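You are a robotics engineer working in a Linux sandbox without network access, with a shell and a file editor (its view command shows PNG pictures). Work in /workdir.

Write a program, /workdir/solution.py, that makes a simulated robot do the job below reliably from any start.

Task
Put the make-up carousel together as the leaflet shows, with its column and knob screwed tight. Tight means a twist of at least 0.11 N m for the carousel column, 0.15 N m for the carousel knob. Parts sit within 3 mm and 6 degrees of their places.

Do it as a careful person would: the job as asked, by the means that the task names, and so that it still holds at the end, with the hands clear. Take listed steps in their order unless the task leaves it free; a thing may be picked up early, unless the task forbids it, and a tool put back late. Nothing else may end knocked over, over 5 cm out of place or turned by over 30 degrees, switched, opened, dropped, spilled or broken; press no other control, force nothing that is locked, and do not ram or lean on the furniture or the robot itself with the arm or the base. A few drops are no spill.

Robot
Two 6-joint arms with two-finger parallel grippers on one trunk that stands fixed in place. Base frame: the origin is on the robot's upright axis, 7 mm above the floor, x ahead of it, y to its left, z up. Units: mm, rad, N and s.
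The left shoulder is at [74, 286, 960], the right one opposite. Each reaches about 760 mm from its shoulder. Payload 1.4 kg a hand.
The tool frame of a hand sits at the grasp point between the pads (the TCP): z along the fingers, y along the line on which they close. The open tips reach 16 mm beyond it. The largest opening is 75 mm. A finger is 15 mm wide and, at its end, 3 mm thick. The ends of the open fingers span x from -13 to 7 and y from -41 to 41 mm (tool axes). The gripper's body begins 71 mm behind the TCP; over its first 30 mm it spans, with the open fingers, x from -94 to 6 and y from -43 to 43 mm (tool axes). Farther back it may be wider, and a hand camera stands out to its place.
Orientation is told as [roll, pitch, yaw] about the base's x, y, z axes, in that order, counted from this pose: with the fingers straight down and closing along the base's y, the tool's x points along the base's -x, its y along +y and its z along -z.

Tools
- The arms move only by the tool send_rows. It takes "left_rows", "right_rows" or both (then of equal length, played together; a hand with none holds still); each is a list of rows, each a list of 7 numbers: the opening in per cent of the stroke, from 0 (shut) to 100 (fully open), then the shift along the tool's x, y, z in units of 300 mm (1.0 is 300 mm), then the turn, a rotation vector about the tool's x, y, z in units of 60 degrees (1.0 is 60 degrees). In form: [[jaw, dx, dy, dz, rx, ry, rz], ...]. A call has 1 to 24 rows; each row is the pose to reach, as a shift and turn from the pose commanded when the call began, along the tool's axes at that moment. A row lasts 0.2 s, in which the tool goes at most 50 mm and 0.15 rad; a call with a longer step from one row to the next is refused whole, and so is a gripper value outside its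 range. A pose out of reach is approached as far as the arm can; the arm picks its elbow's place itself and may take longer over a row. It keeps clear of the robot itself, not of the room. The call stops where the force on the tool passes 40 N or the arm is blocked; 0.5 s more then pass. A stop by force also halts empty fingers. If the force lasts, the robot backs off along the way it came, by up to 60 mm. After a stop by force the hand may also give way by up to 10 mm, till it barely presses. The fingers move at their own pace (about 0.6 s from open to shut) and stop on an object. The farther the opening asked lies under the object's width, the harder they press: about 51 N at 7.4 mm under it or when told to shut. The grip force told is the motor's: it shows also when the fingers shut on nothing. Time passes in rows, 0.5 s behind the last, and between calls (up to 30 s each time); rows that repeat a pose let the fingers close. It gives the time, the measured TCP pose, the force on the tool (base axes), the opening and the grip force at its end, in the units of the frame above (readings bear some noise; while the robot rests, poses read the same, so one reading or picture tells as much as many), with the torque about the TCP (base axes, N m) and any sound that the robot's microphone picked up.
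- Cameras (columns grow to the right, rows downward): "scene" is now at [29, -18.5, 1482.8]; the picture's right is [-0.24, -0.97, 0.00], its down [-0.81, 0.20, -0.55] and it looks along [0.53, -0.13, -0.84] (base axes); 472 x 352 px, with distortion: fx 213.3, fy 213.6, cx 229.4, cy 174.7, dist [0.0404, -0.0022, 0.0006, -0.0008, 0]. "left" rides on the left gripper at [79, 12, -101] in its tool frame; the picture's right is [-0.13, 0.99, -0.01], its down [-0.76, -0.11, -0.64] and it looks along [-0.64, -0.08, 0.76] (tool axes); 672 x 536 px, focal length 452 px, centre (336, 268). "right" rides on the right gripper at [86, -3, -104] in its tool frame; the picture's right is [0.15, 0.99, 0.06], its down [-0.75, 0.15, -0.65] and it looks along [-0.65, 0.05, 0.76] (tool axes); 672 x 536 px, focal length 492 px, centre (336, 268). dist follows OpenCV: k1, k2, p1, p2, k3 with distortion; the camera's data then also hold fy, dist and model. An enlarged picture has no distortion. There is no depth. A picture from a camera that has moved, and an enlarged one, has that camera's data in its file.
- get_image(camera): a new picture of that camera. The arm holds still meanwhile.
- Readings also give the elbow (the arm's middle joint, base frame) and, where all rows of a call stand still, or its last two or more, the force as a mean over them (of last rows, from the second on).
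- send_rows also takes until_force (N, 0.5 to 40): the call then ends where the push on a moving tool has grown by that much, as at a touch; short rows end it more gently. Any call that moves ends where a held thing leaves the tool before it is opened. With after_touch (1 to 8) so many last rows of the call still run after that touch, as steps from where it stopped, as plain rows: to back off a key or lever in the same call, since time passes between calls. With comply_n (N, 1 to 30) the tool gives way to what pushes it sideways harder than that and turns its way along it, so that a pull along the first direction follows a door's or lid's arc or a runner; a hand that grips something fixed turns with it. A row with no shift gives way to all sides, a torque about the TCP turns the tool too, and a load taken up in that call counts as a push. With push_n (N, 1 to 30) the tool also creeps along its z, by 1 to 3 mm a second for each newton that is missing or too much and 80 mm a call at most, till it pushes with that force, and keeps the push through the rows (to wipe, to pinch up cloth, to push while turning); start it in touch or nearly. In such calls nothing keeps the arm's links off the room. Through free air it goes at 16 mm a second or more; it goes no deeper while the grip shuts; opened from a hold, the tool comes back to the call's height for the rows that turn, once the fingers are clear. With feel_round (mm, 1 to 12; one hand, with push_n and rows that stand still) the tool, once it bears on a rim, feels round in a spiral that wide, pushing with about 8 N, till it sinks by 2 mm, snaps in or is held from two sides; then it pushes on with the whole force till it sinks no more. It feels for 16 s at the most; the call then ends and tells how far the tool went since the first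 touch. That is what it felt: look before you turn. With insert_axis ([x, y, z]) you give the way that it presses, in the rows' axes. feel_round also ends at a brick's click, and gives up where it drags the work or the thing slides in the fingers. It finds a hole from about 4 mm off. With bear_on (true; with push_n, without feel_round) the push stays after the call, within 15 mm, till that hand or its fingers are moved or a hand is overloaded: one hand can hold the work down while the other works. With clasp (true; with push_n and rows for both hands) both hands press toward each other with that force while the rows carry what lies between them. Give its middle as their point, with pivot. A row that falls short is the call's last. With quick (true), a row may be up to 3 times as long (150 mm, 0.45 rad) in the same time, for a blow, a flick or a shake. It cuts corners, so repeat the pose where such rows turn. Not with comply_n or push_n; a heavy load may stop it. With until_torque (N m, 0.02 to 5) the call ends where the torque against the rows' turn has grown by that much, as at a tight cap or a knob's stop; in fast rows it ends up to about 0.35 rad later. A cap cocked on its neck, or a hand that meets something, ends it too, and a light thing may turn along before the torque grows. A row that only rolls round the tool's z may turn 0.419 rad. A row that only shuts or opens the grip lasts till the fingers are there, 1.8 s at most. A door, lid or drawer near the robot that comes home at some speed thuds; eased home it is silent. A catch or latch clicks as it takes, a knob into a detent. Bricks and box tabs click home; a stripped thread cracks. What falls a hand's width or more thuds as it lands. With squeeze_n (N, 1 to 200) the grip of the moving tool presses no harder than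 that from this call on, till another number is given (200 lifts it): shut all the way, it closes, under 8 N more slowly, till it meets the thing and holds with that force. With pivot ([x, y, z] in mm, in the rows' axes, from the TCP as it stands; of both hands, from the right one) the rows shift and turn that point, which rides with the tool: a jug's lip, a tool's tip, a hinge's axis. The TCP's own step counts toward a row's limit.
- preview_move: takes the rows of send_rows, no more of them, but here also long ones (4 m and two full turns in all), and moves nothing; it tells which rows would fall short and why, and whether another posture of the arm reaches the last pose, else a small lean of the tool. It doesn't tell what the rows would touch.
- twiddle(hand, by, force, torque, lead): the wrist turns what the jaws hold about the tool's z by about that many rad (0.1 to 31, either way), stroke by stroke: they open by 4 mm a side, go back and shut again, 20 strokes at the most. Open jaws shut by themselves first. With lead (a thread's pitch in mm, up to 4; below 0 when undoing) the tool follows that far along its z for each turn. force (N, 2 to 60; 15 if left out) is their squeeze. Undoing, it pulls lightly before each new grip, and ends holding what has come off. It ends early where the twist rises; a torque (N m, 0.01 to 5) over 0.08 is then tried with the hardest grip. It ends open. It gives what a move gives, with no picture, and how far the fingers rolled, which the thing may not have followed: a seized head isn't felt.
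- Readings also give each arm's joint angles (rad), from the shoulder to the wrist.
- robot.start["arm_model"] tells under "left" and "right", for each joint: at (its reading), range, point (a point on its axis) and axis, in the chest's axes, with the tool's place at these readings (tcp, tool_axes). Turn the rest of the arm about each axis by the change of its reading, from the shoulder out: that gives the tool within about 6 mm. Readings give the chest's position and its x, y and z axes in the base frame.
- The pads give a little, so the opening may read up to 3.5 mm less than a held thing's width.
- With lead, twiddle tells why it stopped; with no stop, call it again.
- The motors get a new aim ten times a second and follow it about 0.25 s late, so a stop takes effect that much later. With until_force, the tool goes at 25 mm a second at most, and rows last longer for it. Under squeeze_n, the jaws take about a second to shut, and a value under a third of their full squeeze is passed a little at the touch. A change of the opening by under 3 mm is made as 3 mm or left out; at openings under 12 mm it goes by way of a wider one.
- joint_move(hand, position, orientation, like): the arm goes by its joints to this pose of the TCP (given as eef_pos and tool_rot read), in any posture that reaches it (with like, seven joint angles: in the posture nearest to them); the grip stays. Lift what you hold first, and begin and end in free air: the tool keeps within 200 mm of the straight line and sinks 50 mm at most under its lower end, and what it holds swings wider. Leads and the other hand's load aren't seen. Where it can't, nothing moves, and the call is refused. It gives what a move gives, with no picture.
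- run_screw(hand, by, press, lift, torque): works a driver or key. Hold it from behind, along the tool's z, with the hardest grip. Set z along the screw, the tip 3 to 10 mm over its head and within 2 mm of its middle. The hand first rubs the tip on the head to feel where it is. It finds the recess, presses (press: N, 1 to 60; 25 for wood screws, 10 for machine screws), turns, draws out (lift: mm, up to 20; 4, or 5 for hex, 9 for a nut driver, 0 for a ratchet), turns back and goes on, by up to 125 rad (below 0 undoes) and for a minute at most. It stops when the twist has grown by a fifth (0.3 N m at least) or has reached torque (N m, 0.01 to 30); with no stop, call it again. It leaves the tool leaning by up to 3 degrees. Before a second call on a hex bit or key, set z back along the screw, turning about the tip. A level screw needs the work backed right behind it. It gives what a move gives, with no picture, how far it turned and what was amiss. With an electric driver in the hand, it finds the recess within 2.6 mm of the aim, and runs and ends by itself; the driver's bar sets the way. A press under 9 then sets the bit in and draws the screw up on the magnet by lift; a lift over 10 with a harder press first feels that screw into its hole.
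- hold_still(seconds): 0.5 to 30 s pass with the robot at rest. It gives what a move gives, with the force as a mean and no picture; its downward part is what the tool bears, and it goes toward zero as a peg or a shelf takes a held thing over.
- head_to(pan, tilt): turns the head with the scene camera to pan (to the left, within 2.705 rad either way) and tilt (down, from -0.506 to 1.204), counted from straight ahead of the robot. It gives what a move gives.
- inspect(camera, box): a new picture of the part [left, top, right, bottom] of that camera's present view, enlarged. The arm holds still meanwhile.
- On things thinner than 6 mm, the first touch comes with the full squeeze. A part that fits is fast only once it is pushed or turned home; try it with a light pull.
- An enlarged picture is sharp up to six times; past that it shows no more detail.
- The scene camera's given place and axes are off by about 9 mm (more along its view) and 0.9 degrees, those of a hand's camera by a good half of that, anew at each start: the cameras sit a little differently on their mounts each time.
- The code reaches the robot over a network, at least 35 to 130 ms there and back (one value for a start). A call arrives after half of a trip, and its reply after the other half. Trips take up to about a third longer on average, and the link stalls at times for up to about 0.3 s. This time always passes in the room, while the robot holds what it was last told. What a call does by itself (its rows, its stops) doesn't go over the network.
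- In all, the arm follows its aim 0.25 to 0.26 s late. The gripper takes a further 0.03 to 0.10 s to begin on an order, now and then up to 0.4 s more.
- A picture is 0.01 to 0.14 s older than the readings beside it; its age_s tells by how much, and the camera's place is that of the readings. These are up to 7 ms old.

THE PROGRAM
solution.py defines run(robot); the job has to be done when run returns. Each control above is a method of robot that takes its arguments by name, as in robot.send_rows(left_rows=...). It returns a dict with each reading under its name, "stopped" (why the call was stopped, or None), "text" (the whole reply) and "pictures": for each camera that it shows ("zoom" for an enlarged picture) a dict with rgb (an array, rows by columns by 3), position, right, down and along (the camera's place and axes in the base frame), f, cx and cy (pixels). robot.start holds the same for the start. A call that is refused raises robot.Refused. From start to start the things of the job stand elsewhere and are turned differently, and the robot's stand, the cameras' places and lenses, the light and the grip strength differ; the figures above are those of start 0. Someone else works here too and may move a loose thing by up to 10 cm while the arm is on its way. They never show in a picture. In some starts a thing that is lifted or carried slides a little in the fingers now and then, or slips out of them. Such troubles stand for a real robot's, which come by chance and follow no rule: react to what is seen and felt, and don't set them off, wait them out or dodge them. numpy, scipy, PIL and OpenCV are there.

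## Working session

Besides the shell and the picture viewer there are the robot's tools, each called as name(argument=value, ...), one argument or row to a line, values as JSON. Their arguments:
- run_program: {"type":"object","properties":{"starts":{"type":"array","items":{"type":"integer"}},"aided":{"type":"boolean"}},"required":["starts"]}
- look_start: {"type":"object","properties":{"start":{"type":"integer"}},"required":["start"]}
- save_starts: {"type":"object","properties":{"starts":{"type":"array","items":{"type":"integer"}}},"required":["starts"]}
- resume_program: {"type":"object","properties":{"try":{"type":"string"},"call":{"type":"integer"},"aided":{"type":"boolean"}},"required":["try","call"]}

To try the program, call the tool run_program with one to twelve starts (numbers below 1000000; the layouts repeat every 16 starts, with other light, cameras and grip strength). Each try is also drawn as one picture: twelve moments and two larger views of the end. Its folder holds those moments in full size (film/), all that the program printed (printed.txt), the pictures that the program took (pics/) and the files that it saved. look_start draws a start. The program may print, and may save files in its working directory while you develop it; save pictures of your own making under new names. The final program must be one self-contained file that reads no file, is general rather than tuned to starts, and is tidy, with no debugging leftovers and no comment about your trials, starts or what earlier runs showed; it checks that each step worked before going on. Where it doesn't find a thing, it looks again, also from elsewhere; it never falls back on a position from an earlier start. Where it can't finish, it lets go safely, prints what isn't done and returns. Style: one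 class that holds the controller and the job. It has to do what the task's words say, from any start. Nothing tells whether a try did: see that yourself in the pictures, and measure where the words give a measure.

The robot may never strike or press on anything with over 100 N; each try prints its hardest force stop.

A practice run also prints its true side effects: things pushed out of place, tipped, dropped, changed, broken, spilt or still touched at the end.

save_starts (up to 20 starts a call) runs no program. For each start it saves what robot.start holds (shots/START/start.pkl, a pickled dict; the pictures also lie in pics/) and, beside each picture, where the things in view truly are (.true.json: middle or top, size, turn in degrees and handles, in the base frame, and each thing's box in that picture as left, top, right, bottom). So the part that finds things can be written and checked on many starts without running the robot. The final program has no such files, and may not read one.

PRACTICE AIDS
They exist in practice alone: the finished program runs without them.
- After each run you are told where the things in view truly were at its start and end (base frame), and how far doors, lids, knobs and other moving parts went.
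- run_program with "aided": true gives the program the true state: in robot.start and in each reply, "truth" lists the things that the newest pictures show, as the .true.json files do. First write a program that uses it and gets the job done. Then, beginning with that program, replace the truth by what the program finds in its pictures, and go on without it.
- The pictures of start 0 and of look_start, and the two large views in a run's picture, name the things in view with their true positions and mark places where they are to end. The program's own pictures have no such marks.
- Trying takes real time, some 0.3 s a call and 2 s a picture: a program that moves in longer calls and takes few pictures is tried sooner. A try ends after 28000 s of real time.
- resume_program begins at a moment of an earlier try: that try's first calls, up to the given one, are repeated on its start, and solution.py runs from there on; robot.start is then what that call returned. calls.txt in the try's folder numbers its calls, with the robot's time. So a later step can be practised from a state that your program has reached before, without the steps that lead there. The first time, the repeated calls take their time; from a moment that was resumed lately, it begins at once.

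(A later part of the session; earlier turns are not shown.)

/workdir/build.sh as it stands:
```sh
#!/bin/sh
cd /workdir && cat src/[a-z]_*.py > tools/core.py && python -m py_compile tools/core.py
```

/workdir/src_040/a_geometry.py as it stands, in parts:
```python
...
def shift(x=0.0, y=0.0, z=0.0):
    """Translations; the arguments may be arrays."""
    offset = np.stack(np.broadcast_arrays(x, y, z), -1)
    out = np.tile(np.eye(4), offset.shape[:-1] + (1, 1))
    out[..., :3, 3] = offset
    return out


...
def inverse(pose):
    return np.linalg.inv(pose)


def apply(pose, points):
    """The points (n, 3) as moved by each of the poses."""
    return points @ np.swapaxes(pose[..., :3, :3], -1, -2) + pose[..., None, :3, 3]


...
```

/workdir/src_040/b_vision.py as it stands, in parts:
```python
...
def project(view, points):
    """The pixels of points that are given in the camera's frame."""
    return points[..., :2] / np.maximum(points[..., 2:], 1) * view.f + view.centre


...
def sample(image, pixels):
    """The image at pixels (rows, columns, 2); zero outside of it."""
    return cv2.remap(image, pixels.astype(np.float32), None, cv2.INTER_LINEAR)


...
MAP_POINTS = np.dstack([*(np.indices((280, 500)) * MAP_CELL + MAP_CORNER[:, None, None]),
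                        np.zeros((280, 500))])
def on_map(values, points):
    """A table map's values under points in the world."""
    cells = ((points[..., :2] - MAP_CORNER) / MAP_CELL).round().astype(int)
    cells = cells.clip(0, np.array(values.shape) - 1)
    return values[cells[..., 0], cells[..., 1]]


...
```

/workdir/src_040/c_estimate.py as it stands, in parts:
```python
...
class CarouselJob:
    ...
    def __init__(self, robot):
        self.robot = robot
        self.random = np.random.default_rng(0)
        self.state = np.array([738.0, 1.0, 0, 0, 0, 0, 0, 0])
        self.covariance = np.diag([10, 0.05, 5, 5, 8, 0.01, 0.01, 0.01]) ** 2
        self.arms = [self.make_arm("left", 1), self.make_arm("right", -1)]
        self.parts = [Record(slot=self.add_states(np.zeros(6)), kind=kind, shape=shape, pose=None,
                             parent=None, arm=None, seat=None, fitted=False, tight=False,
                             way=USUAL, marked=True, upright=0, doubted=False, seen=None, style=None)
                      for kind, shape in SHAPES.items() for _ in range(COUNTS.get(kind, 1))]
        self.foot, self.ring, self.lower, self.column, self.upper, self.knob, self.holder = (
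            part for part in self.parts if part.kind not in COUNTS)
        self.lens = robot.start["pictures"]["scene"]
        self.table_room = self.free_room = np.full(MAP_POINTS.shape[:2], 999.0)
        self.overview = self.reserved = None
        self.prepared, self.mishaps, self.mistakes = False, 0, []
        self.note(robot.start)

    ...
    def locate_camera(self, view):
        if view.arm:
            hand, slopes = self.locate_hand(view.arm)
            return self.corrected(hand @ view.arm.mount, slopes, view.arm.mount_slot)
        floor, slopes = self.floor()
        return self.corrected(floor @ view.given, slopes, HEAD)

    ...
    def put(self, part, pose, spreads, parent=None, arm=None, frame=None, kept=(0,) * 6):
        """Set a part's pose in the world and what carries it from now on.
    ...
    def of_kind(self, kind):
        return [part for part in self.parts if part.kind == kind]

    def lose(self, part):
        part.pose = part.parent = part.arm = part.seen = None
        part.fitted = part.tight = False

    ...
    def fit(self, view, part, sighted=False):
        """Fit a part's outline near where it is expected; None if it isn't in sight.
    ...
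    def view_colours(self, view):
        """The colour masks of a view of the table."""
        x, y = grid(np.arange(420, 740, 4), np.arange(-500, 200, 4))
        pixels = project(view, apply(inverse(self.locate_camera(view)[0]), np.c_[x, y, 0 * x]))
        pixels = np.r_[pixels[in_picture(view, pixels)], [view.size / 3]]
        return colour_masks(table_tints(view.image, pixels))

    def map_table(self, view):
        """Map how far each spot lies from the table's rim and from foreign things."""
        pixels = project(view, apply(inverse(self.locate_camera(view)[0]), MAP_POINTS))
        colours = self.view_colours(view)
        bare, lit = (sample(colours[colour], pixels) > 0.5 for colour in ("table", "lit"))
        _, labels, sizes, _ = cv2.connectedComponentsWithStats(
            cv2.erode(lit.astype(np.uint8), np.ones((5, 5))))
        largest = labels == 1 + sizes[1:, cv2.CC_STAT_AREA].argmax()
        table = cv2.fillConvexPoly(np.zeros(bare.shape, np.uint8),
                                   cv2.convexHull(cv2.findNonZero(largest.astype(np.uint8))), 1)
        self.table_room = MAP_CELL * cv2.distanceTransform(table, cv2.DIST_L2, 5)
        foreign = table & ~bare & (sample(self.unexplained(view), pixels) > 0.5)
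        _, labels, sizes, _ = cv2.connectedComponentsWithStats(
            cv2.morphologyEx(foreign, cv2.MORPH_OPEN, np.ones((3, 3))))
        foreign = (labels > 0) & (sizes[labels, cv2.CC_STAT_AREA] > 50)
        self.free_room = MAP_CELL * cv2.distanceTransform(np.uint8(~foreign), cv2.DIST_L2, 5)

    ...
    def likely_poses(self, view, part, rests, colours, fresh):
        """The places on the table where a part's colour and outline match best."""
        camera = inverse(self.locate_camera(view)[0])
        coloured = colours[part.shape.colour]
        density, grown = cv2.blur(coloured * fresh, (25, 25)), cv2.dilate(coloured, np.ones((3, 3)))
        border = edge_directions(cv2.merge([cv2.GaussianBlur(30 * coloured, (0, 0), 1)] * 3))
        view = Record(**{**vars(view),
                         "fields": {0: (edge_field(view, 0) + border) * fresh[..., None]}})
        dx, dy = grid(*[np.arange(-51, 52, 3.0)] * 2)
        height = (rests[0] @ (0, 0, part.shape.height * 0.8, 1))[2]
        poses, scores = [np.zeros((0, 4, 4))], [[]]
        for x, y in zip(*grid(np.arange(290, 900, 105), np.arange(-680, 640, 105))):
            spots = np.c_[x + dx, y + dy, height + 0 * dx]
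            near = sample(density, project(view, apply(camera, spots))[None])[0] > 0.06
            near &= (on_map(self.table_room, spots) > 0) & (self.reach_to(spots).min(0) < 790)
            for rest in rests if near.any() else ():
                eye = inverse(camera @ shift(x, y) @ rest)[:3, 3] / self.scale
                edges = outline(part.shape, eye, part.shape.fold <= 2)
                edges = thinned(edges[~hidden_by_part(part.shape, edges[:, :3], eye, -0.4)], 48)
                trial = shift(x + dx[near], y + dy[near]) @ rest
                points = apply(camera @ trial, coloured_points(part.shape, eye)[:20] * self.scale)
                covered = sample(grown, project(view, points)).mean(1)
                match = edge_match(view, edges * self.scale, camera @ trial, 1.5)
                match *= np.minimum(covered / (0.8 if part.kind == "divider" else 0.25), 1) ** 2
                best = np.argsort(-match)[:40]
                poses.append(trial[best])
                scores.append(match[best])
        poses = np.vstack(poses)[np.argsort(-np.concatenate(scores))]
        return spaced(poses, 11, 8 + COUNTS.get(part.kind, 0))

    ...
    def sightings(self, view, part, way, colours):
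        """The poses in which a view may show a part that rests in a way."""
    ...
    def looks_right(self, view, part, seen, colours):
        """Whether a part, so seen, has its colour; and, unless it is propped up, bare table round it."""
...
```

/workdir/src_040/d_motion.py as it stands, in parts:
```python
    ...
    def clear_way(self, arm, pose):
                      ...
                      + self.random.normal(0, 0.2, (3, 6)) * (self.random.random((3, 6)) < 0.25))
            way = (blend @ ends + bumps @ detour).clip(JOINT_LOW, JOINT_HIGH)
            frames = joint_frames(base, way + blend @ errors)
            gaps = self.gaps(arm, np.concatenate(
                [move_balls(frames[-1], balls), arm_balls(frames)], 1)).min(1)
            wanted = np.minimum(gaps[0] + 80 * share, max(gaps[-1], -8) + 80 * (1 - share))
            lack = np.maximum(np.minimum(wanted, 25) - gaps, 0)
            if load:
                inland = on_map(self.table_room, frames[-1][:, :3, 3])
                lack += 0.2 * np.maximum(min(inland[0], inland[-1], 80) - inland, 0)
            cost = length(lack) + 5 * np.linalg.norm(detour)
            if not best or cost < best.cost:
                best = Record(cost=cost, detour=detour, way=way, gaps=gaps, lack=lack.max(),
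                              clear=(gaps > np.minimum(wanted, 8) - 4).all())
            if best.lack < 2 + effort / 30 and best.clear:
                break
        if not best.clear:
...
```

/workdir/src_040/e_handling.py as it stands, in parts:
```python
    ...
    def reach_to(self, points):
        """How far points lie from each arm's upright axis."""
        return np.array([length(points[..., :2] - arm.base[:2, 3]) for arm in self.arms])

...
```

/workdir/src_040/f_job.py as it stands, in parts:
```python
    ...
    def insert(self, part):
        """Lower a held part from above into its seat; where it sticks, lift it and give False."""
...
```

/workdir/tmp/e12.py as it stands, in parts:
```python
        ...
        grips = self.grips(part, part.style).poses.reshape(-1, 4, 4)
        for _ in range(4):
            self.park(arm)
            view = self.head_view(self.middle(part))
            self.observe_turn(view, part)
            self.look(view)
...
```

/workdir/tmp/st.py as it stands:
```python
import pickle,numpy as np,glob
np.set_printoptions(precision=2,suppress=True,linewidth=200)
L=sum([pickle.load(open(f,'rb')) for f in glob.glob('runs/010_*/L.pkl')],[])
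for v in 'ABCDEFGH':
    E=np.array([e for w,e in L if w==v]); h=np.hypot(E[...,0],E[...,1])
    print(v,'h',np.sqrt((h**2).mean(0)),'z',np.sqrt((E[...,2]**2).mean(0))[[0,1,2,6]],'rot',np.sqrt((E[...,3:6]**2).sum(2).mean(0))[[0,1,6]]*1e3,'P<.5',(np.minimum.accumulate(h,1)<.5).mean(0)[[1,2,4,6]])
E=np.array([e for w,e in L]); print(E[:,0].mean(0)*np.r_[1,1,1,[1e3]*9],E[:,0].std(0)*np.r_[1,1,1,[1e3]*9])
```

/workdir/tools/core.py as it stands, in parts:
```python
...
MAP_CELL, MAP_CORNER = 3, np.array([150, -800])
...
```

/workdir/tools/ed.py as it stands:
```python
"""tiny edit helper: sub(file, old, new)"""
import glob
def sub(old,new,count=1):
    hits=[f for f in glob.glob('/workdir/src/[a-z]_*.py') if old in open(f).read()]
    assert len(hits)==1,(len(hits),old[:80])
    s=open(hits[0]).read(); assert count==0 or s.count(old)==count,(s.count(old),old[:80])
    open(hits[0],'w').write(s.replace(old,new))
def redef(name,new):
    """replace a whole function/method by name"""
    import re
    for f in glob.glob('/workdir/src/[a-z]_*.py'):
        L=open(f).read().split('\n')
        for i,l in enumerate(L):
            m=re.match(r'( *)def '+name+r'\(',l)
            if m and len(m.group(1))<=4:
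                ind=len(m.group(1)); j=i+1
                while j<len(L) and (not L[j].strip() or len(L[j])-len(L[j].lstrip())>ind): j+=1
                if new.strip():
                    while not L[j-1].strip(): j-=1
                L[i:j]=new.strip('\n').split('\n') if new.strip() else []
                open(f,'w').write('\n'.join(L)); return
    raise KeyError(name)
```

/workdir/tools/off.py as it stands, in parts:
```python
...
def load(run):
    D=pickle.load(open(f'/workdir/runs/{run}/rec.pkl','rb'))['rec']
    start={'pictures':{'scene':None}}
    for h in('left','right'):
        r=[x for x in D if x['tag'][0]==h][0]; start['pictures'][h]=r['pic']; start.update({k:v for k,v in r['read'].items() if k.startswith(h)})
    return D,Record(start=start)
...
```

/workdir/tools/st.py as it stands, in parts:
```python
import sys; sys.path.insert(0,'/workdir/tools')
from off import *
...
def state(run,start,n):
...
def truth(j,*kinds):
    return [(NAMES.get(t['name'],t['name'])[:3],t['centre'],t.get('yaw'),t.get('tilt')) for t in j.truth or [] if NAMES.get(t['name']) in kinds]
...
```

View /workdir/tmp/a.png

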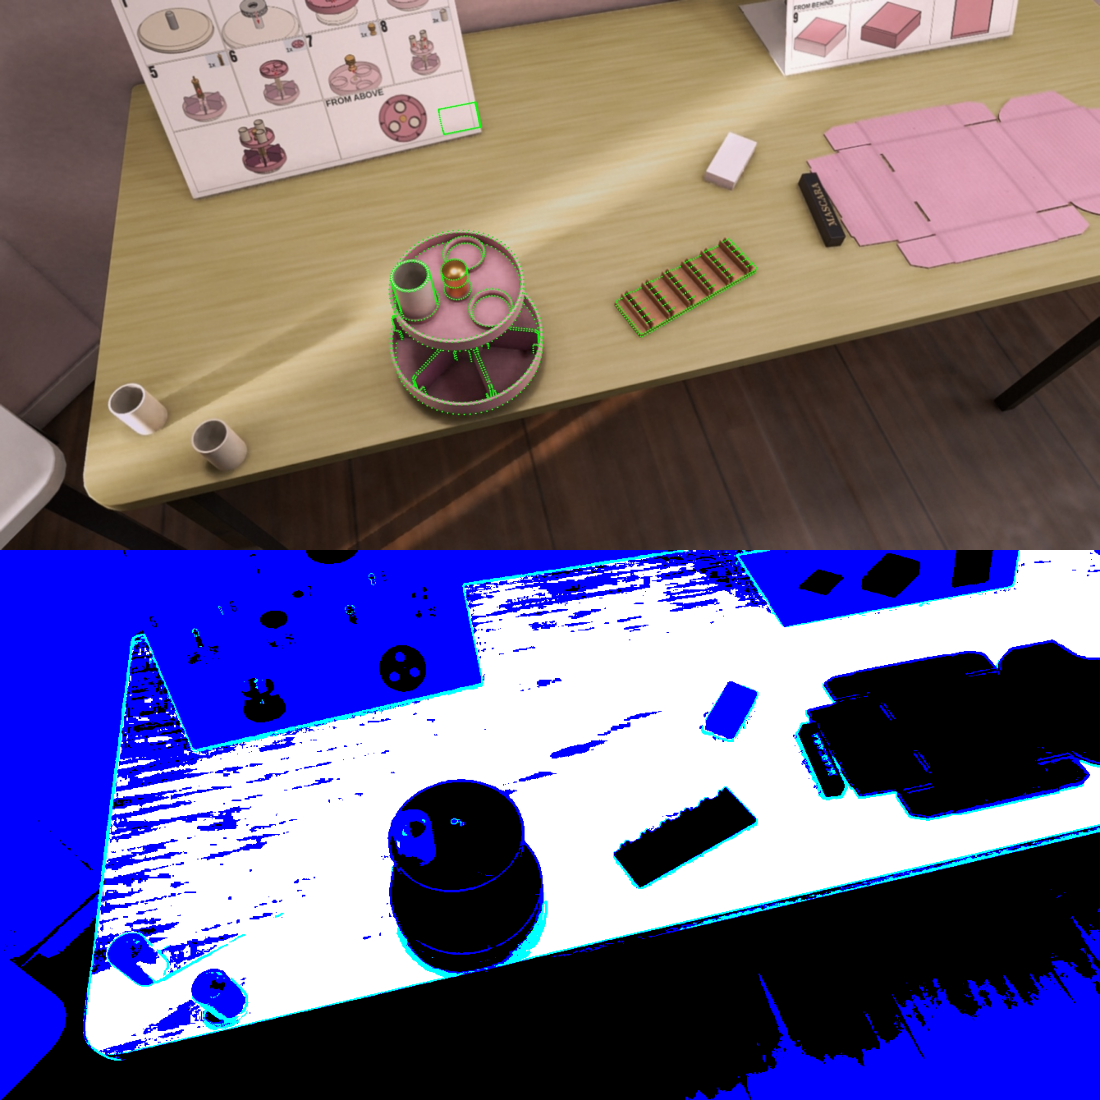

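```bash
cd /workdir && cat > tmp/j1.py <<'P'
import sys; sys.path.insert(0,'/workdir/tools')
from st import *
r,s=int(sys.argv[1]),int(sys.argv[2])
for n in map(int,sys.argv[3:]):
    j,v=state(r,s,n); print('--',n,truth(j,'cup'),'scale %.3f'%j.scale)
    for p in j.of_kind('cup'):
        if not p.fitted: j.lose(p)
    p=[p for p in j.of_kind('cup') if p.pose is None][0]; col=j.view_colours(v)
    print('table_room',on_map(j.table_room,np.array([[297,353,0],[338,454,0.]])))
    ss=j.sightings(v,p,0,col); print([tuple(x[:2,3].round()) for x in ss])
    for pose in list(ss[:4])+[shift(*t[1][:2]) for t in truth(j,'cup') if t[1][2]<800]:
        p.way,p.marked,p.upright=0,True,np.inf; j.put(p,pose,(3,3,.02,.001,.001,.004)); f=j.fit(v,p,sighted=True)
        print(pose[:2,3].round(), f and ('score %.2f'%f.score,len(f.edges),j.looks_right(v,p,f.pose,col))); p.pose=None
P
python tmp/j1.py 42 110 48 1095 2>&1 | cut -c1-260 | sed 's/np.float64//g'; grep -n "SURE_FIT" src/*.py | head -3; sed -n '/def fit(/,/def snapshot/p' src/c_estimate.py; cat src/b_vision.py | sed -n '/^def edge_directions/,/^def table_tints/p' | head -150
```

```text
-- 48 [('cup', [361.0, 213.0, 759.0], 153.0, 0), ('cup', [297.0, 353.0, 759.0], 172.0, 0), ('cup', [338.0, 454.0, 759.0], -16.0, 0)] scale 0.933
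table_room [0. 0.]
[((368.0), (214.0)), ((806.0), (208.0)), ((803.0), (223.0)), ((596.0), (-674.0)), ((731.0), (-266.0)), ((761.0), (328.0)), ((821.0
[368. 214.] ('score 0.80', 159, np.True_)
[806. 208.] ('score 0.34', 159, np.False_)
[803. 223.] ('score 0.33', 160, np.False_)
[ 596. -674.] ('score 0.14', 159, np.True_)
[361. 213.] ('score 0.78', 159, np.True_)
[297. 353.] ('score 0.73', 159, np.True_)
[338. 454.] ('score 0.75', 159, np.True_)
-- 1095 [('cup', [405.0, 132.0, 900.0], 164.0, 0), ('cup', [297.0, 353.0, 759.0], 172.0, 0), ('cup', [338.0, 454.0, 759.0], -16.0, 0)] scale 0.931
table_room [0. 0.]
[((806.0), (211.0)), ((803.0), (226.0)), ((731.0), (-260.0)), ((593.0), (-665.0)), ((752.0), (328.0)), ((761.0), (292.0)), ((572.0
[806. 211.] ('score 0.34', 159, np.False_)
[803. 226.] ('score 0.32', 159, np.False_)
[ 731. -260.] ('score 0.19', 159, np.True_)
[ 593. -665.] ('score 0.12', 159, np.True_)
[297. 353.] ('score 0.72', 159, np.True_)
[338. 454.] ('score 0.74', 159, np.True_)
src/c_estimate.py:6:GOOD_FIT, SURE_FIT = 0.41, 0.46
src/c_estimate.py:289:        if fit.score < SURE_FIT + 0.05 and spreads.any() and not edge_on:
src/c_estimate.py:547:        least = SURE_FIT + 0.06 if askew else GOOD_FIT if plate else SURE_FIT
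    def fit(self, view, part, sighted=False):
        """Fit a part's outline near where it is expected; None if it isn't in sight.

        A part that was just sighted in this view keeps to its place in it.
        """
        camera, camera_slopes = self.locate_camera(view)
        pose, slopes = self.locate(part)
        seen = inverse(camera) @ pose
        slopes = np.r_[adjoint(inverse(pose)) @ (slopes - camera_slopes),
                       np.eye(1, len(self.state), SCALE) / self.scale]
        blur = 0.1 * np.r_[1, 1, 1, np.full(4, 1 / part.shape.radius)]
        spread = 1.5 * self.spread(slopes, 4 * blur)
        facing = abs(unit(inverse(seen)[:3, 3])[1]) if part.kind == "divider" else np.inf
        # Seen edge on, a plate tells little of how it lies within its own plane.
        blur[[0, 2, 4]] *= 1 + 1.5 / max(facing, 0.08) ** 2
        blur *= 10 if part is self.holder else 1
        if sighted:
            across = np.c_[np.cross(unit(inverse(seen)[:3, 3]), np.eye(3)), np.zeros((3, 4))]
            spread = np.linalg.inv(np.linalg.inv(spread) + across.T @ across / 3 ** 2)
        fit = fit_outline(view, lambda at: self.visible_edges(view, part, pose, at),
                          seen, spread, self.random)
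        if fit:
            fit.slopes, fit.blur, fit.facing = slopes, blur, facing
        return fit

    def surprise(self, fit):
        """The square of how far a fit would move the estimate, in standard deviations."""
        spread = self.spread(fit.slopes, fit.blur)
        pull = np.linalg.solve(np.eye(7) + fit.information @ spread, fit.pull)
        return pull @ spread @ pull

    def freedom(self, part):
        """What moves if a part does so unnoticed: the body, its spreads and their frame."""
        if part.arm:
            return part, SLIPPED, self.hand(part.arm)
        if not part.fitted:
            return part, NUDGED, None
        wide = (self.lower, self.upper) if self.lower.fitted else (self.foot,)
        return self.foot, NUDGED * (part in wide), None

    def observe(self, view, part):
        """Look for a part where it is expected, then as far off as it may have moved.

        True if it is there, False if it isn't, None if the view can't tell.
        """
        fit = self.fit(view, part)
        if not fit or len(fit.edges) < np.clip(len(part.shape.edges) / 5, 35, 90):
            return None
        edge_on = fit.facing < 0.15
        if edge_on and (fit.score < GOOD_FIT or self.surprise(fit) > 16):
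            return None
        body, spreads, frame = self.freedom(part)
        if fit.score < SURE_FIT + 0.05 and spreads.any() and not edge_on:
            before = self.covariance.copy()
            self.loosen(body, spreads, frame)
            second = self.fit(view, part)
            self.covariance = before
            if second and second.score > fit.score + 0.05 and len(second.edges) >= 35:
                fit = second
        if fit.score < GOOD_FIT or (self.surprise(fit) > 25 and not spreads.any()):
            return False
        for share in (0.1, 0.3, 1, 3):
            if self.surprise(fit) > 16:
                self.loosen(body, spreads * share, frame)
                if view.arm:
                    self.unsettle(view.arm, 1)
        self.update(fit)
        return True

    def look(self, view, parts=None):
        """Observe the parts in a view, the clearest first, and note which were seen."""
        camera = inverse(self.locate_camera(view)[0])

        def clearness(part):
            pose = self.where(part)
            edges = self.visible_edges(view, part, pose, camera @ pose)
            return len(edges) * (part.kind != "divider")

        parts = sorted(parts or self.known(), key=clearness, reverse=True)
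        before, outcomes = self.snapshot(), []
        # A false first match makes the others fail, so then another part goes first.
        for first in range(3):
            self.revert(before)
            for part in parts[first:] + parts[:first]:
                part.seen = self.observe(view, part)
            seen = [part.seen for part in parts]
            outcomes.append((seen.count(True) - seen.count(False), self.snapshot()))
            if seen.count(False) <= max(seen.count(True) / 3, 1):
                break
        self.revert(max(outcomes, key=lambda outcome: outcome[0])[1])

    def snapshot(self):
def edge_directions(image):
    """For each pixel, how strong an edge it is on and which way that runs."""
    dx, dy = (cv2.Sobel(image, -1, *order, scale=1 / 8) for order in ((1, 0), (0, 1)))
    xx, yy, xy = (cv2.transform(a * b, np.ones((1, 3))) for a, b in ((dx, dx), (dy, dy), (dx, dy)))
    energy = xx + yy + 1e-3
    cosine, sine = (yy - xx) / energy, -2 * xy / energy
    strength = energy / (energy + 12 + cv2.GaussianBlur(energy, (0, 0), 2) / 2)
    return cv2.merge([strength * wave
                      for wave in (cosine, sine, 2 * cosine ** 2 - 1, 2 * sine * cosine)])


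def edge_field(view, blur):
    if not view.fields:
        view.fields[0] = edge_directions(view.image)
    if blur not in view.fields:
        view.fields[blur] = cv2.GaussianBlur(view.fields[0], (0, 0), blur)
    return view.fields[blur]


def edge_match(view, edges, poses, blur):
    """How well the edge points lie on the picture's edges, for each of the poses."""
    count = len(edges)
    ends = np.r_[edges[:, :3], edges[:, :3] + edges[:, 3:]]
    ends = np.c_[ends, np.ones(2 * count)].T.astype(np.float32)
    lens = np.array([[view.f, 0, view.centre[0]], [0, view.f, view.centre[1]], [0, 0, 1]])
    scores = []
    for first in range(0, len(poses), 1000):
        rows = (lens @ poses[first:first + 1000, :3]).astype(np.float32)
        depth = np.maximum(rows[:, 2] @ ends, 1)
        u, v = rows[:, 0] @ ends / depth, rows[:, 1] @ ends / depth
        du, dv = u[:, count:] - u[:, :count], v[:, count:] - v[:, :count]
        square = du * du + dv * dv + 1e-9
        cosine, sine = (du * du - dv * dv) / square, 2 * du * dv / square
        field = cv2.remap(edge_field(view, blur), u[:, :count], v[:, :count], cv2.INTER_NEAREST)
        scores.append((field[..., 0] * cosine + field[..., 1] * sine
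                       + field[..., 2] * (2 * cosine * cosine - 1)
                       + field[..., 3] * (2 * sine * cosine)).mean(1))
    return np.concatenate(scores) * np.hypot(blur, 1) / 2


def thinned(rows, count):
    """At most count of the rows, spread evenly over them."""
    return rows[np.linspace(0, len(rows) - 1, min(count, len(rows))).astype(int)]


def edge_geometry(view, edges, pose):
    """Pixels and normals of edge points, and their slopes by twist and by growth."""
    points = apply(pose, edges[:, :3])
    pixels = project(view, points)
    along = unit(project(view, points + 0.1 * edges[:, 3:] @ pose[:3, :3].T) - pixels)
    normals = np.c_[along[:, 1], -along[:, 0]]
    depth = points[:, 2:]
    pull = np.c_[normals, -(normals * points[:, :2] / depth).sum(1)] * view.f / depth
    pull = pull @ pose[:3, :3]
    return pixels, normals, np.c_[pull, np.cross(edges[:, :3], pull), (pull * edges[:, :3]).sum(1)]


def nearest_edges(view, pixels, normals, reach):
    """For each half pixel along the normals, the nearest edge's offset and strength."""
    offsets = np.arange(-reach - 1, reach + 1.01, 0.5)
    line = pixels[:, None] + normals[:, None] * offsets[:, None]
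    beside = (normals[:, ::-1] * (1, -1))[:, None]
    colours = sum(sample(view.image, line + k * beside) for k in (-1, 0, 1)) / 3
    slope = length(colours[:, 2:] - colours[:, :-2]) * in_picture(view, line[:, 1:-1], 1)
    before, here, after = slope[:, :-2], slope[:, 1:-1], slope[:, 2:]
    offsets = offsets[2:-2]
    nearby = cv2.dilate(slope, np.ones((1, 11)))[:, 1:-1]
    peak = (here >= before) & (here > after) & (here > np.maximum(2.5, 0.12 * nearby))
    exact = offsets + 0.25 * (before - after) / np.minimum(before - 2 * here + after, -1e-6)
    index = np.arange(len(offsets))
    left = np.maximum.accumulate(np.where(peak, index, -999), axis=1)
    right = np.minimum.accumulate(np.where(peak, index, 999)[:, ::-1], axis=1)[:, ::-1]
    nearest = np.where(index - left < right - index, left, right).clip(0, index[-1])
    return (np.take_along_axis(np.where(peak, exact, 99), nearest, 1),
            np.take_along_axis(peak * here / (here + 3), nearest, 1))


def snap(view, edges, pose, root, starts, widths):
    """Slide an outline onto the picture's edges from each start; keep the best.

    The outline's twist and growth are root @ u, where u has a unit normal prior.
    """
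    origin = starts[0]
    change = root @ origin
    pixels, normals, slopes = edge_geometry(view, edges, displaced(pose, change))
    slopes = slopes @ root
    reach = int(min(np.abs((starts - origin) @ slopes.T).max() + 2.5 * widths[0] + 1, 20))
    offsets, strengths = nearest_edges(view, pixels, normals, reach)
    rows, u = np.arange(len(edges)), starts.copy()
    products = (slopes[:, :, None] * slopes[:, None]).reshape(len(edges), -1)
    independent = min(1.0, 60 / len(edges))
    for width in widths:
        expected = (u - origin) @ slopes.T
        column = np.round((expected + reach) * 2).astype(int).clip(0, 4 * reach)
        miss = offsets[rows, column] - expected
        weight = strengths[rows, column] / (1 + (miss / width) ** 2) ** 2
        trust = weight * independent / (0.6 * width) ** 2
        information = (trust @ products).reshape(-1, 7, 7) + np.eye(7)
        u += np.linalg.solve(information, ((trust * miss) @ slopes - u)[..., None])[..., 0]
    scores = weight.mean(1) - (u * u).sum(1) / (4 * len(edges) * independent)
    best = scores.argmax()
    return Record(u=u[best], information=information[best], score=scores[best],
                  weights=weight[best])


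def displaced(pose, change):
    """The pose after twists in its own frame, with its axes stretched by the growth."""
    out = pose @ motion(change[..., :6])
    out[..., :3, :3] *= 1 + change[..., 6, None, None]
    return out


def fit_outline(view, edges_at, pose, spread, random):
    """Find an outline in a picture, near the pose expected in the camera's frame.

    edges_at gives its visible edge points at a pose; spread is the covariance of
    its twist and growth. Gives None where too little of it is in sight.
    """
    edges = edges_at(pose)
    if len(edges) < 12:
        return None
    root = np.linalg.cholesky(spread)
    slopes = edge_geometry(view, edges, pose)[2] @ root
    squares, axes = np.linalg.eigh(slopes.T @ slopes / len(edges))

    def around(centres, pixels, count):
        """Guesses near the centres that move the outline by about so many pixels."""
        steps = random.normal(size=(count, len(centres), 7)) / np.sqrt(1 + squares / pixels ** 2)
        steps[0] = 0
        return (centres + steps @ axes.T).reshape(-1, 7)

    guesses = np.zeros((1, 7))
    if squares[-1] > 9:
        few = thinned(edges, 70)
        count = int(np.clip(40 * np.sqrt(1 + squares / 9).prod(), 200, 4000))
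        pool = around(guesses, 1e3, count) * 1.2
        for blur, keep in ((4, 24), (4, 12), (1.5, 6), (1.5, 3)):
            match = edge_match(view, few, displaced(pose, pool @ root.T), blur)
            pool = pool[np.argsort(0.004 * (pool * pool).sum(1) - match)[:200]]
            guesses = []
            while len(pool) and len(guesses) < keep:
                guesses.append(pool[0])
                pool = pool[((pool - pool[0]) @ axes) ** 2 @ squares > blur ** 2 + 4]
            guesses = np.array(guesses)
            pool = around(guesses, blur, 50)
    pixels = min(2.5, np.sqrt(squares[-1]))
    best = max((snap(view, thinned(edges, 200), pose, root, around(guess[None], 2 * pixels, 40),
                     (3, 2, 1.5, 1, 1, 0.8)) for guess in guesses), key=lambda fit: fit.score)
    if (best.u @ axes) ** 2 @ squares > 4:
        edges = edges_at(pose @ motion((root @ best.u)[:6]))
```

```bash
cd /workdir && sed -n '/^def table_tints/,/^def coloured_points/p' src/b_vision.py | head -70; grep -n "MAP_" src/a_geometry.py src/b_vision.py src/c_estimate.py | head -8; grep -n "def on_map" -A6 src/*.py | cut -c1-170; python - <<'P'
import sys; sys.path.insert(0,'/workdir/tools')
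from st import *
j,v=state(42,110,48)
pixels=project(v,apply(inverse(j.locate_camera(v)[0]),MAP_POINTS)); c=j.view_colours(v)
top=sample(v.image,pixels)[...,::-1].astype(np.uint8)
lit=(sample(c['lit'],pixels)>.5)
m=np.dstack([lit*255,(j.table_room>0)*120,(j.free_room==0)*255]).astype(np.uint8)
print(top.shape)
cv2.imwrite('/workdir/tmp/a.png',np.hstack([top,m]) if top.shape[0]>top.shape[1] else np.vstack([top,m]))
P
```

```text
def table_tints(image, pixels):
    """Brightness, redness and blueness of an image on log scales, counted from those of the table.

    Most of the given pixels must show the table.
    """
    logs = np.log(image + 4)
    tint = np.dstack([logs[..., 1], logs[..., 0] - logs[..., 1], logs[..., 2] - logs[..., 1]])
    at = tuple(pixels.astype(int).T[::-1])
    tint -= np.median(tint[at], axis=0)
    red, blue = tint[..., 1], tint[..., 2]
    exposure = image[..., 0] / np.percentile(image[..., 0], 99.5) * (blue < 0.11) * (blue > -0.3)
    bleached, shaded = exposure > 0.95, (exposure > 0.85) & (exposure <= 0.95)
    # A strong light bleaches the table, which then shows its colour only where it is shaded.
    if bleached[at].mean() > 0.2 and shaded[at].any():
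        tint[..., 1:] -= np.median(tint[at][shaded[at], 1:], axis=0)
        tint[bleached & (blue > -0.11) & (red < 0.07)] = 0
    return tint


def colour_masks(tint):
    """For each colour, which pixels can have it, by their tints counted from the table's."""
    bright, red, blue = np.moveaxis(tint, -1, 0)
    pink = (red > 0.07) & (blue > 0) & (red + blue > 0.18) & (bright > -1)
    # A strong light turns the rim of a divider pink.
    gleaming = cv2.morphologyEx(np.uint8(pink), cv2.MORPH_TOPHAT, np.ones((19, 19))) > 0
    table = (abs(red + bright / 10) < 0.07) & (abs(blue) < 0.11) & (bright > -0.9)
    # A bright patch of the table's tint is a thing if its edges are sharp, and light if they are soft.
    sheen, share = (cv2.blur(np.float32(table * value), (200, 200)) for value in (bright.clip(0, 0.2), 1))
    step = cv2.morphologyEx(bright, cv2.MORPH_GRADIENT, np.ones((4, 4)))
    table &= ((bright - 0.17) * share < sheen) | (cv2.dilate(step, np.ones((21, 21))) < 0.2)
    masks = dict(pink=pink, table=table, lit=table & (step < 0.2) & (bright > -0.5),
                 plum=(red > 0.14) & (blue > 0.07 + bright / 10) & ((red - bright > 0.6) | gleaming),
                 gold=(blue < red.clip(0, 0.1) - 0.17) & (red + blue < 0.14),
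                 pale=(red < 0.15) & (blue > -0.15) & (bright > -1))
    return {colour: np.float32(mask) for colour, mask in masks.items()}
src/b_vision.py:194:MAP_CELL, MAP_CORNER = 3, np.array([150, -800])
src/b_vision.py:195:MAP_POINTS = np.dstack([*(np.indices((280, 500)) * MAP_CELL + MAP_CORNER[:, None, None]),
src/b_vision.py:201:    cells = ((points[..., :2] - MAP_CORNER) / MAP_CELL).round().astype(int)
src/c_estimate.py:40:        self.table_room = self.free_room = np.full(MAP_POINTS.shape[:2], 999.0)
src/c_estimate.py:403:        pixels = project(view, apply(inverse(self.locate_camera(view)[0]), MAP_POINTS))
src/c_estimate.py:411:        self.table_room = MAP_CELL * cv2.distanceTransform(table, cv2.DIST_L2, 5)
src/c_estimate.py:416:        self.free_room = MAP_CELL * cv2.distanceTransform(np.uint8(~foreign), cv2.DIST_L2, 5)
src/b_vision.py:199:def on_map(values, points):
src/b_vision.py-200-    """A table map's values under points in the world."""
src/b_vision.py-201-    cells = ((points[..., :2] - MAP_CORNER) / MAP_CELL).round().astype(int)
src/b_vision.py-202-    cells = cells.clip(0, np.array(values.shape) - 1)
src/b_vision.py-203-    return values[cells[..., 0], cells[..., 1]]
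src/b_vision.py-204-
src/b_vision.py-205-
(280, 500, 3)
```

View /workdir/tmp/a.png

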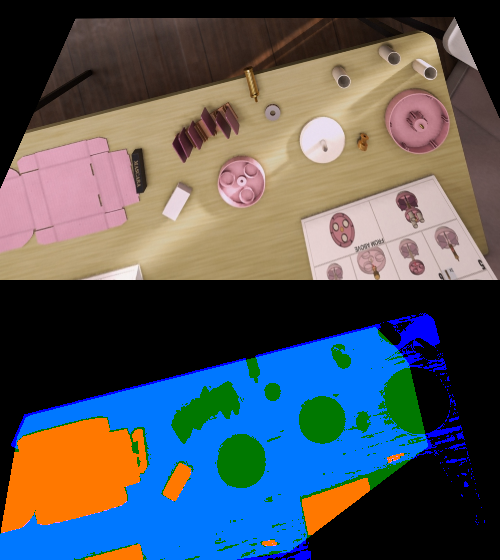

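```bash
cd /workdir && cat > tmp/j2.py <<'P'
import sys; sys.path.insert(0,'/workdir/tools')
from st import *
import re
out={}
for d in sorted(glob.glob('/workdir/runs/0[234][0-9]_start*')):
    r,s=map(int,re.findall(r'(\d+)_start(\d+)',d)[0])
    if r not in (21,32,37,38,39,42): continue
    L=open(d+'/log.txt').read().split('\n'); k=next(i for i,l in enumerate(L) if 'CHECKPOINT prepare' in l)
    n=int([l for l in L[:k] if 'look H' in l][-1].split()[0])
    j,v=state(r,s,n); j.map_table(v)
    pixels=project(v,apply(inverse(j.locate_camera(v)[0]),MAP_POINTS)); top=sample(v.image,pixels)[...,::-1]
    top[j.table_room==0]*=0.3; top[j.free_room==0]=top[j.free_room==0]*.4+(150,0,0)
    c=j.view_colours(v)
    out[r,s]=((j.table_room>0).sum(),((j.table_room>0)&(j.free_room>0)).sum(),top.astype(np.uint8),cv2.connectedComponents(np.uint8(j.free_room==0))[0]-1)
pickle.dump(out,open(f'/workdir/tmp/maps_{sys.argv[1]}.pkl','wb'))
if len(sys.argv)>2:
    old=pickle.load(open(f'/workdir/tmp/maps_{sys.argv[2]}.pkl','rb'))
    ks=sorted(out,key=lambda k:-abs(out[k][0]-old[k][0])-abs(out[k][1]-old[k][1]))
    print('blobs',sum(o[3] for o in old.values()),'->',sum(o[3] for o in out.values()))
    for k in ks[:10]: print(k,old[k][0]//100,out[k][0]//100,'|',old[k][1]//100,out[k][1]//100,'|',old[k][3],out[k][3])
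    t=[cv2.resize(np.hstack([old[k][2],out[k][2]]),None,fx=.7,fy=.7,interpolation=cv2.INTER_AREA) for k in ks[:10]]
    cv2.imwrite('/workdir/tmp/a.png',np.hstack([np.vstack(t[:5]),np.vstack(t[5:])]))
P
time python tmp/j2.py old 2>&1 | tail -3
python - <<'P'
import sys; sys.path.insert(0,'tools')
from ed import *
sub('''        tint[bleached & (blue > -0.11) & (red < 0.07)] = 0
    return tint
''','''        tint[bleached & (blue > -0.11) & (red < 0.07)] = 0
    # Under lights of different colours the table's tint drifts from place to place.
    for _ in range(2):
        table = np.float32(table_like(*np.moveaxis(tint, -1, 0)))
        share = np.maximum(cv2.blur(table, (200, 200)), 0.3)
        for channel, drift in ((red, red + tint[..., 0] / 10), (blue, blue)):
            channel -= cv2.blur(table * drift, (200, 200)) / share
    return tint
''')
sub('''def table_tints(image, pixels):''','''def table_like(bright, red, blue):
    return (abs(red + bright / 10) < 0.07) & (abs(blue) < 0.11) & (bright > -0.9)


def table_tints(image, pixels):''')
sub("    table = (abs(red + bright / 10) < 0.07) & (abs(blue) < 0.11) & (bright > -0.9)\n","    table = table_like(bright, red, blue)\n")
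P
./build.sh; python tmp/j2.py new old 2>&1 | tail -12
```

```text
blobs 380 -> 381
(42, 110) 699 828 | 553 610 | 6 7
(21, 10) 629 754 | 543 600 | 8 5
(38, 1014) 813 813 | 669 735 | 7 8
(42, 112) 722 722 | 654 695 | 7 6
(32, 74) 807 779 | 625 617 | 5 5
(39, 102) 789 819 | 643 646 | 5 5
(21, 3) 782 782 | 717 748 | 15 9
(32, 82) 693 693 | 636 666 | 5 8
(37, 1060) 840 840 | 642 664 | 6 9
(32, 73) 781 781 | 715 734 | 15 10
real	0m9.797s
user	0m8.530s
sys	0m0.397s
```

View /workdir/tmp/a.png

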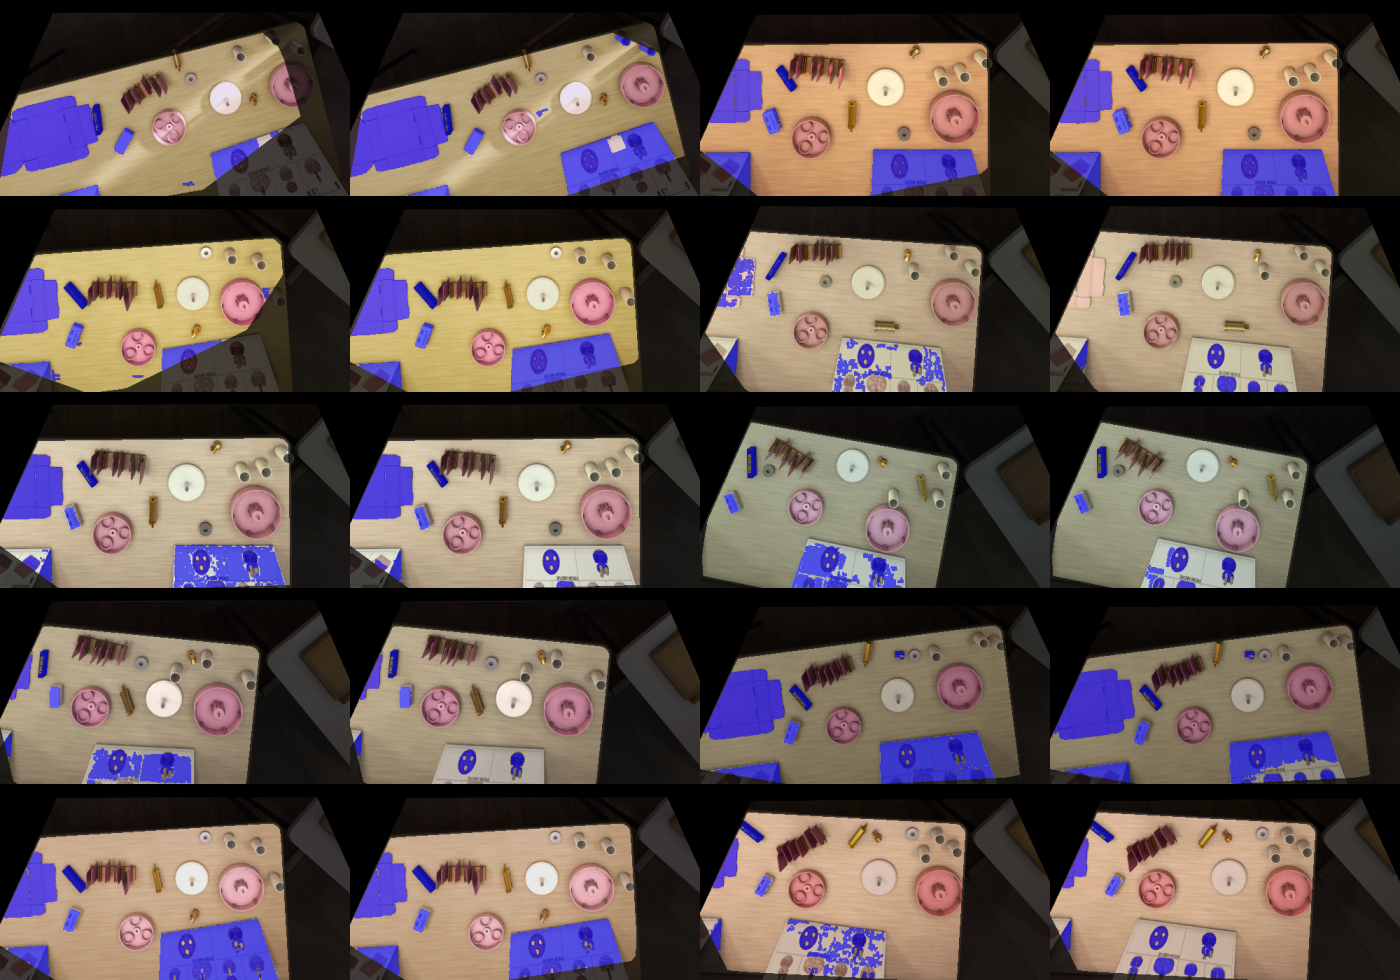

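```bash
cd /workdir && python - <<'P'
import sys; sys.path.insert(0,'tools')
from ed import *
sub('''    for _ in range(2):
        table = np.float32(table_like(*np.moveaxis(tint, -1, 0)))
''','''    even = cv2.morphologyEx(tint[..., 0], cv2.MORPH_GRADIENT, np.ones((4, 4))) < 0.14
    for _ in range(2):
        table = np.float32(largest_patch(table_like(*np.moveaxis(tint, -1, 0)) & even))
''')
sub('''def table_like(bright, red, blue):''','''def largest_patch(mask):
    """The largest part of a mask that hangs together by more than thin threads."""
    _, labels, sizes, _ = cv2.connectedComponentsWithStats(cv2.erode(np.uint8(mask), np.ones((5, 5))))
    return labels == 1 + np.r_[sizes[1:, cv2.CC_STAT_AREA], 0].argmax()


def table_like(bright, red, blue):''')
sub('''        _, labels, sizes, _ = cv2.connectedComponentsWithStats(
            cv2.erode(lit.astype(np.uint8), np.ones((5, 5))))
        largest = labels == 1 + sizes[1:, cv2.CC_STAT_AREA].argmax()
        table = cv2.fillConvexPoly(np.zeros(bare.shape, np.uint8),
                                   cv2.convexHull(cv2.findNonZero(largest.astype(np.uint8))), 1)
''','''        spots = cv2.findNonZero(np.uint8(largest_patch(lit)))
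        if spots is None:
            raise RuntimeError("the table is not to be seen")
        table = cv2.fillConvexPoly(np.zeros(bare.shape, np.uint8), cv2.convexHull(spots), 1)
''')
sub('''        self.table_room = MAP_CELL * cv2.distanceTransform(table, cv2.DIST_L2, 5)
''','''        self.table_room = depth_in(table) - depth_in(1 - table)
''')
sub("self.free_room = MAP_CELL * cv2.distanceTransform(np.uint8(~foreign), cv2.DIST_L2, 5)","self.free_room = depth_in(~foreign)")
sub('''def on_map(values, points):''','''def depth_in(mask):
    """How far each cell of a table map lies inside a mask."""
    return MAP_CELL * cv2.distanceTransform(np.uint8(mask), cv2.DIST_L2, 5)


def on_map(values, points):''')
sub("inland = on_map(self.table_room, frames[-1][:, :3, 3])","inland = on_map(self.table_room, frames[-1][:, :3, 3]).clip(0)")
sub("near &= (on_map(self.table_room, spots) > 0) & (self.reach_to(spots).min(0) < 790)","near &= (on_map(self.table_room, spots) > -40 * self.mishaps) & (self.reach_to(spots).min(0) < 790)")
P
./build.sh; python tmp/j2.py new old 2>&1 | tail -12; grep -n "table_room" src/*.py | cut -c1-150
```

```text
blobs 380 -> 364
(42, 110) 699 758 | 553 584 | 6 6
(21, 10) 629 688 | 543 573 | 8 5
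(39, 102) 789 819 | 643 646 | 5 5
(32, 72) 799 799 | 721 687 | 12 7
(32, 82) 693 693 | 636 604 | 5 3
(42, 112) 722 722 | 654 631 | 7 5
(38, 1014) 813 813 | 669 653 | 7 5
(37, 1079) 662 671 | 561 567 | 6 6
(38, 1061) 836 836 | 707 693 | 9 10
(21, 3) 782 782 | 717 703 | 15 11
src/c_estimate.py:40:        self.table_room = self.free_room = np.full(MAP_POINTS.shape[:2], 999.0)
src/c_estimate.py:410:        self.table_room = depth_in(table) - depth_in(1 - table)
src/c_estimate.py:449:            near &= (on_map(self.table_room, spots) > -40 * self.mishaps) & (self.reach_to(spots).min(0) < 790)
src/d_motion.py:149:                inland = on_map(self.table_room, frames[-1][:, :3, 3]).clip(0)
src/e_handling.py:67:                + 30 * np.maximum(radius - 12 - on_map(self.table_room, spots), 0)
src/e_handling.py:77:        room = np.min([on_map(self.table_room, spots), on_map(self.free_room, spots),
```

```bash
cd /workdir && python - <<'P'
import sys; sys.path.insert(0,'tools')
from ed import *
sub('''    for _ in range(2):
        table = np.float32(largest_patch(table_like(*np.moveaxis(tint, -1, 0)) & even))
        share = np.maximum(cv2.blur(table, (200, 200)), 0.3)
''','''    for _ in range(4):
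        table = np.float32(largest_patch(table_like(*np.moveaxis(tint, -1, 0)) & even))
        share = np.maximum(cv2.blur(table, (200, 200)), 0.1)
''')
P
./build.sh; python tmp/j2.py new old 2>&1 | tail -12; sed -n '1,40p' tools/t6.py | cut -c1-220
```

```text
blobs 380 -> 362
(42, 110) 699 839 | 553 611 | 6 7
(21, 10) 629 762 | 543 601 | 8 5
(32, 72) 799 799 | 721 685 | 12 7
(32, 82) 693 693 | 636 602 | 5 3
(39, 102) 789 819 | 643 646 | 5 5
(42, 112) 722 722 | 654 627 | 7 5
(37, 1079) 662 672 | 561 568 | 6 6
(32, 73) 781 781 | 715 698 | 15 13
(38, 1014) 813 813 | 669 653 | 7 5
(21, 3) 782 782 | 717 702 | 15 7
"""find_all from scratch on the recorded second survey: t6.py run:start ..."""
import sys; sys.path.insert(0,'/workdir/tools')
from st import *
from multiprocessing import Pool
def one(a):
    run,s=map(int,a.split(':')); L=open(f'/workdir/runs/{run:03d}_start{s}/log.txt').read().split('\n')
    n0=[int(l.split()[0]) for l in L if 'CHECKPOINT prepare' in l][0]
    n0=[int(l.split()[0]) for l in L if 'look H' in l and int(l.split()[0])<=n0 and 'foo' in l and 'upp' in l and 'cup' in l and int(l.split()[0])<60][-1]
    j,v=state(run,s,n0); j.prepared=False; j.mishaps=0; j.random=np.random.default_rng(0)
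    if v.size[0]<1000: return a+' no survey'
    for p in j.parts: j.lose(p); p.doubted=False; p.upright=0
    t=time.time(); j.map_table(v); j.find_all(v); j.find_holder(v)
    e=[]; pickle.dump((j.state,[(p.kind,p.pose) for p in j.parts]),open(f'/workdir/tmp/t6_{s}.pkl','wb'))
    c=project(v,apply(inverse(j.locate_camera(v)[0]),np.median([j.middle(p) for p in j.known() if p.kind=='divider'],0)[None]))[0]*3
    cv2.imwrite(f'/workdir/tmp/t6_{s}.png',cv2.getRectSubPix(overlay(j,v,sc=3),(800,600),tuple(c))[...,::-1])
    for p in j.known():
        if p is j.holder: continue
        m=j.middle(p); c=np.array([t['centre'] for t in j.truth if NAMES.get(t['name'])==p.kind]+[[0,0,0]])[:,:2]; e.append(m[:2]-c[length(c-m[:2]).argmin()])
    if not e: return a+' nothing'
    e=length(e-np.median(e,0))
    return f"{a} {time.time()-t:.0f}s lost {[p.kind for p in j.parts if p.pose is None]} off {[(p.kind,round(x)) for p,x in zip(j.known(),e) if 11<x<300]}"
if __name__=='__main__':
    args=sys.argv[1:] or [f"{int(d.split('/')[-1][:3])}:{d.split('start')[-1]}" for r in ('021','032') for d in sorted(glob.glob(f'/workdir/runs/{r}_start*'))]
    for r in Pool(2).imap(one,args): print(r)
```

```bash
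cd /workdir && A=$(ls -d runs/0{21,32,37,38,39,42}_start* | sed -E 's/runs\/0([0-9]+)_start/\1:/'); timeout 570 python tools/t6.py $A 2>&1 | grep -v "lost \[\] off \[\]" | cut -c1-150; cat tmp/e2.py | cut -c1-240
```

```text
21:11 6s lost [] off [('divider', 22), ('divider', 43)]
21:2 5s lost [] off [('divider', 12), ('divider', 15)]
21:7 5s lost [] off [('divider', 24), ('divider', 21)]
32:66 6s lost [] off [('divider', 62), ('divider', 48)]
32:76 6s lost [] off [('divider', 30)]
32:82 6s lost [] off [('divider', 58), ('divider', 57)]
37:1003 7s lost [] off [('divider', 42)]
38:1010 6s lost ['column'] off [('divider', 14)]
39:1010 6s lost [] off [('divider', 15)]
39:105 5s lost [] off [('divider', 42)]
39:107 6s lost [] off [('divider', 41)]
42:114 6s lost [] off [('divider', 58), ('divider', 41)]
42:116 6s lost ['knob'] off []
42:119 5s lost [] off [('divider', 22)]
import sys; sys.path.insert(0,'/workdir/tools')
from st import *
for m in (0,1):
    j,v=state(32,75,690); j.mishaps=m; j.look(v); j.forget_missing(v); j.map_table(v); lost=[p for p in j.parts if p.pose is None]; t=time.time(); j.find_all(v)
    print(m,'%.0fs'%(time.time()-t),[(p.kind,p.way,p.doubted,None if p.pose is None else tw(p.pose)) for p in lost],truth(j,'cup'))
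# phantoms: lose one of each kind but keep its picture masked
import copy
for run,s,n in ((32,75,690),(32,62,543),(32,66,991)):
  for kind in ('ring','cup','knob','column','divider'):
    j,v=state(run,s,n); j.mishaps=1; j.look(v); q=copy.copy(j.of_kind(kind)[0]); q.slot=j.add_states(np.zeros(6)); j.lose(q); j.parts.append(q); t=time.time()
    for p in j.of_kind(kind):
        if p.pose is None and p is not q: j.parts.remove(q); j.find(v,kind,[0]); j.parts.append(q)
    j.find(v,kind,(0,1,2)); print(s,kind,'%.0fs'%(time.time()-t),None if q.pose is None else (q.way,j.middle(q).round(),round(j.fit(v,q).score,2)))
```

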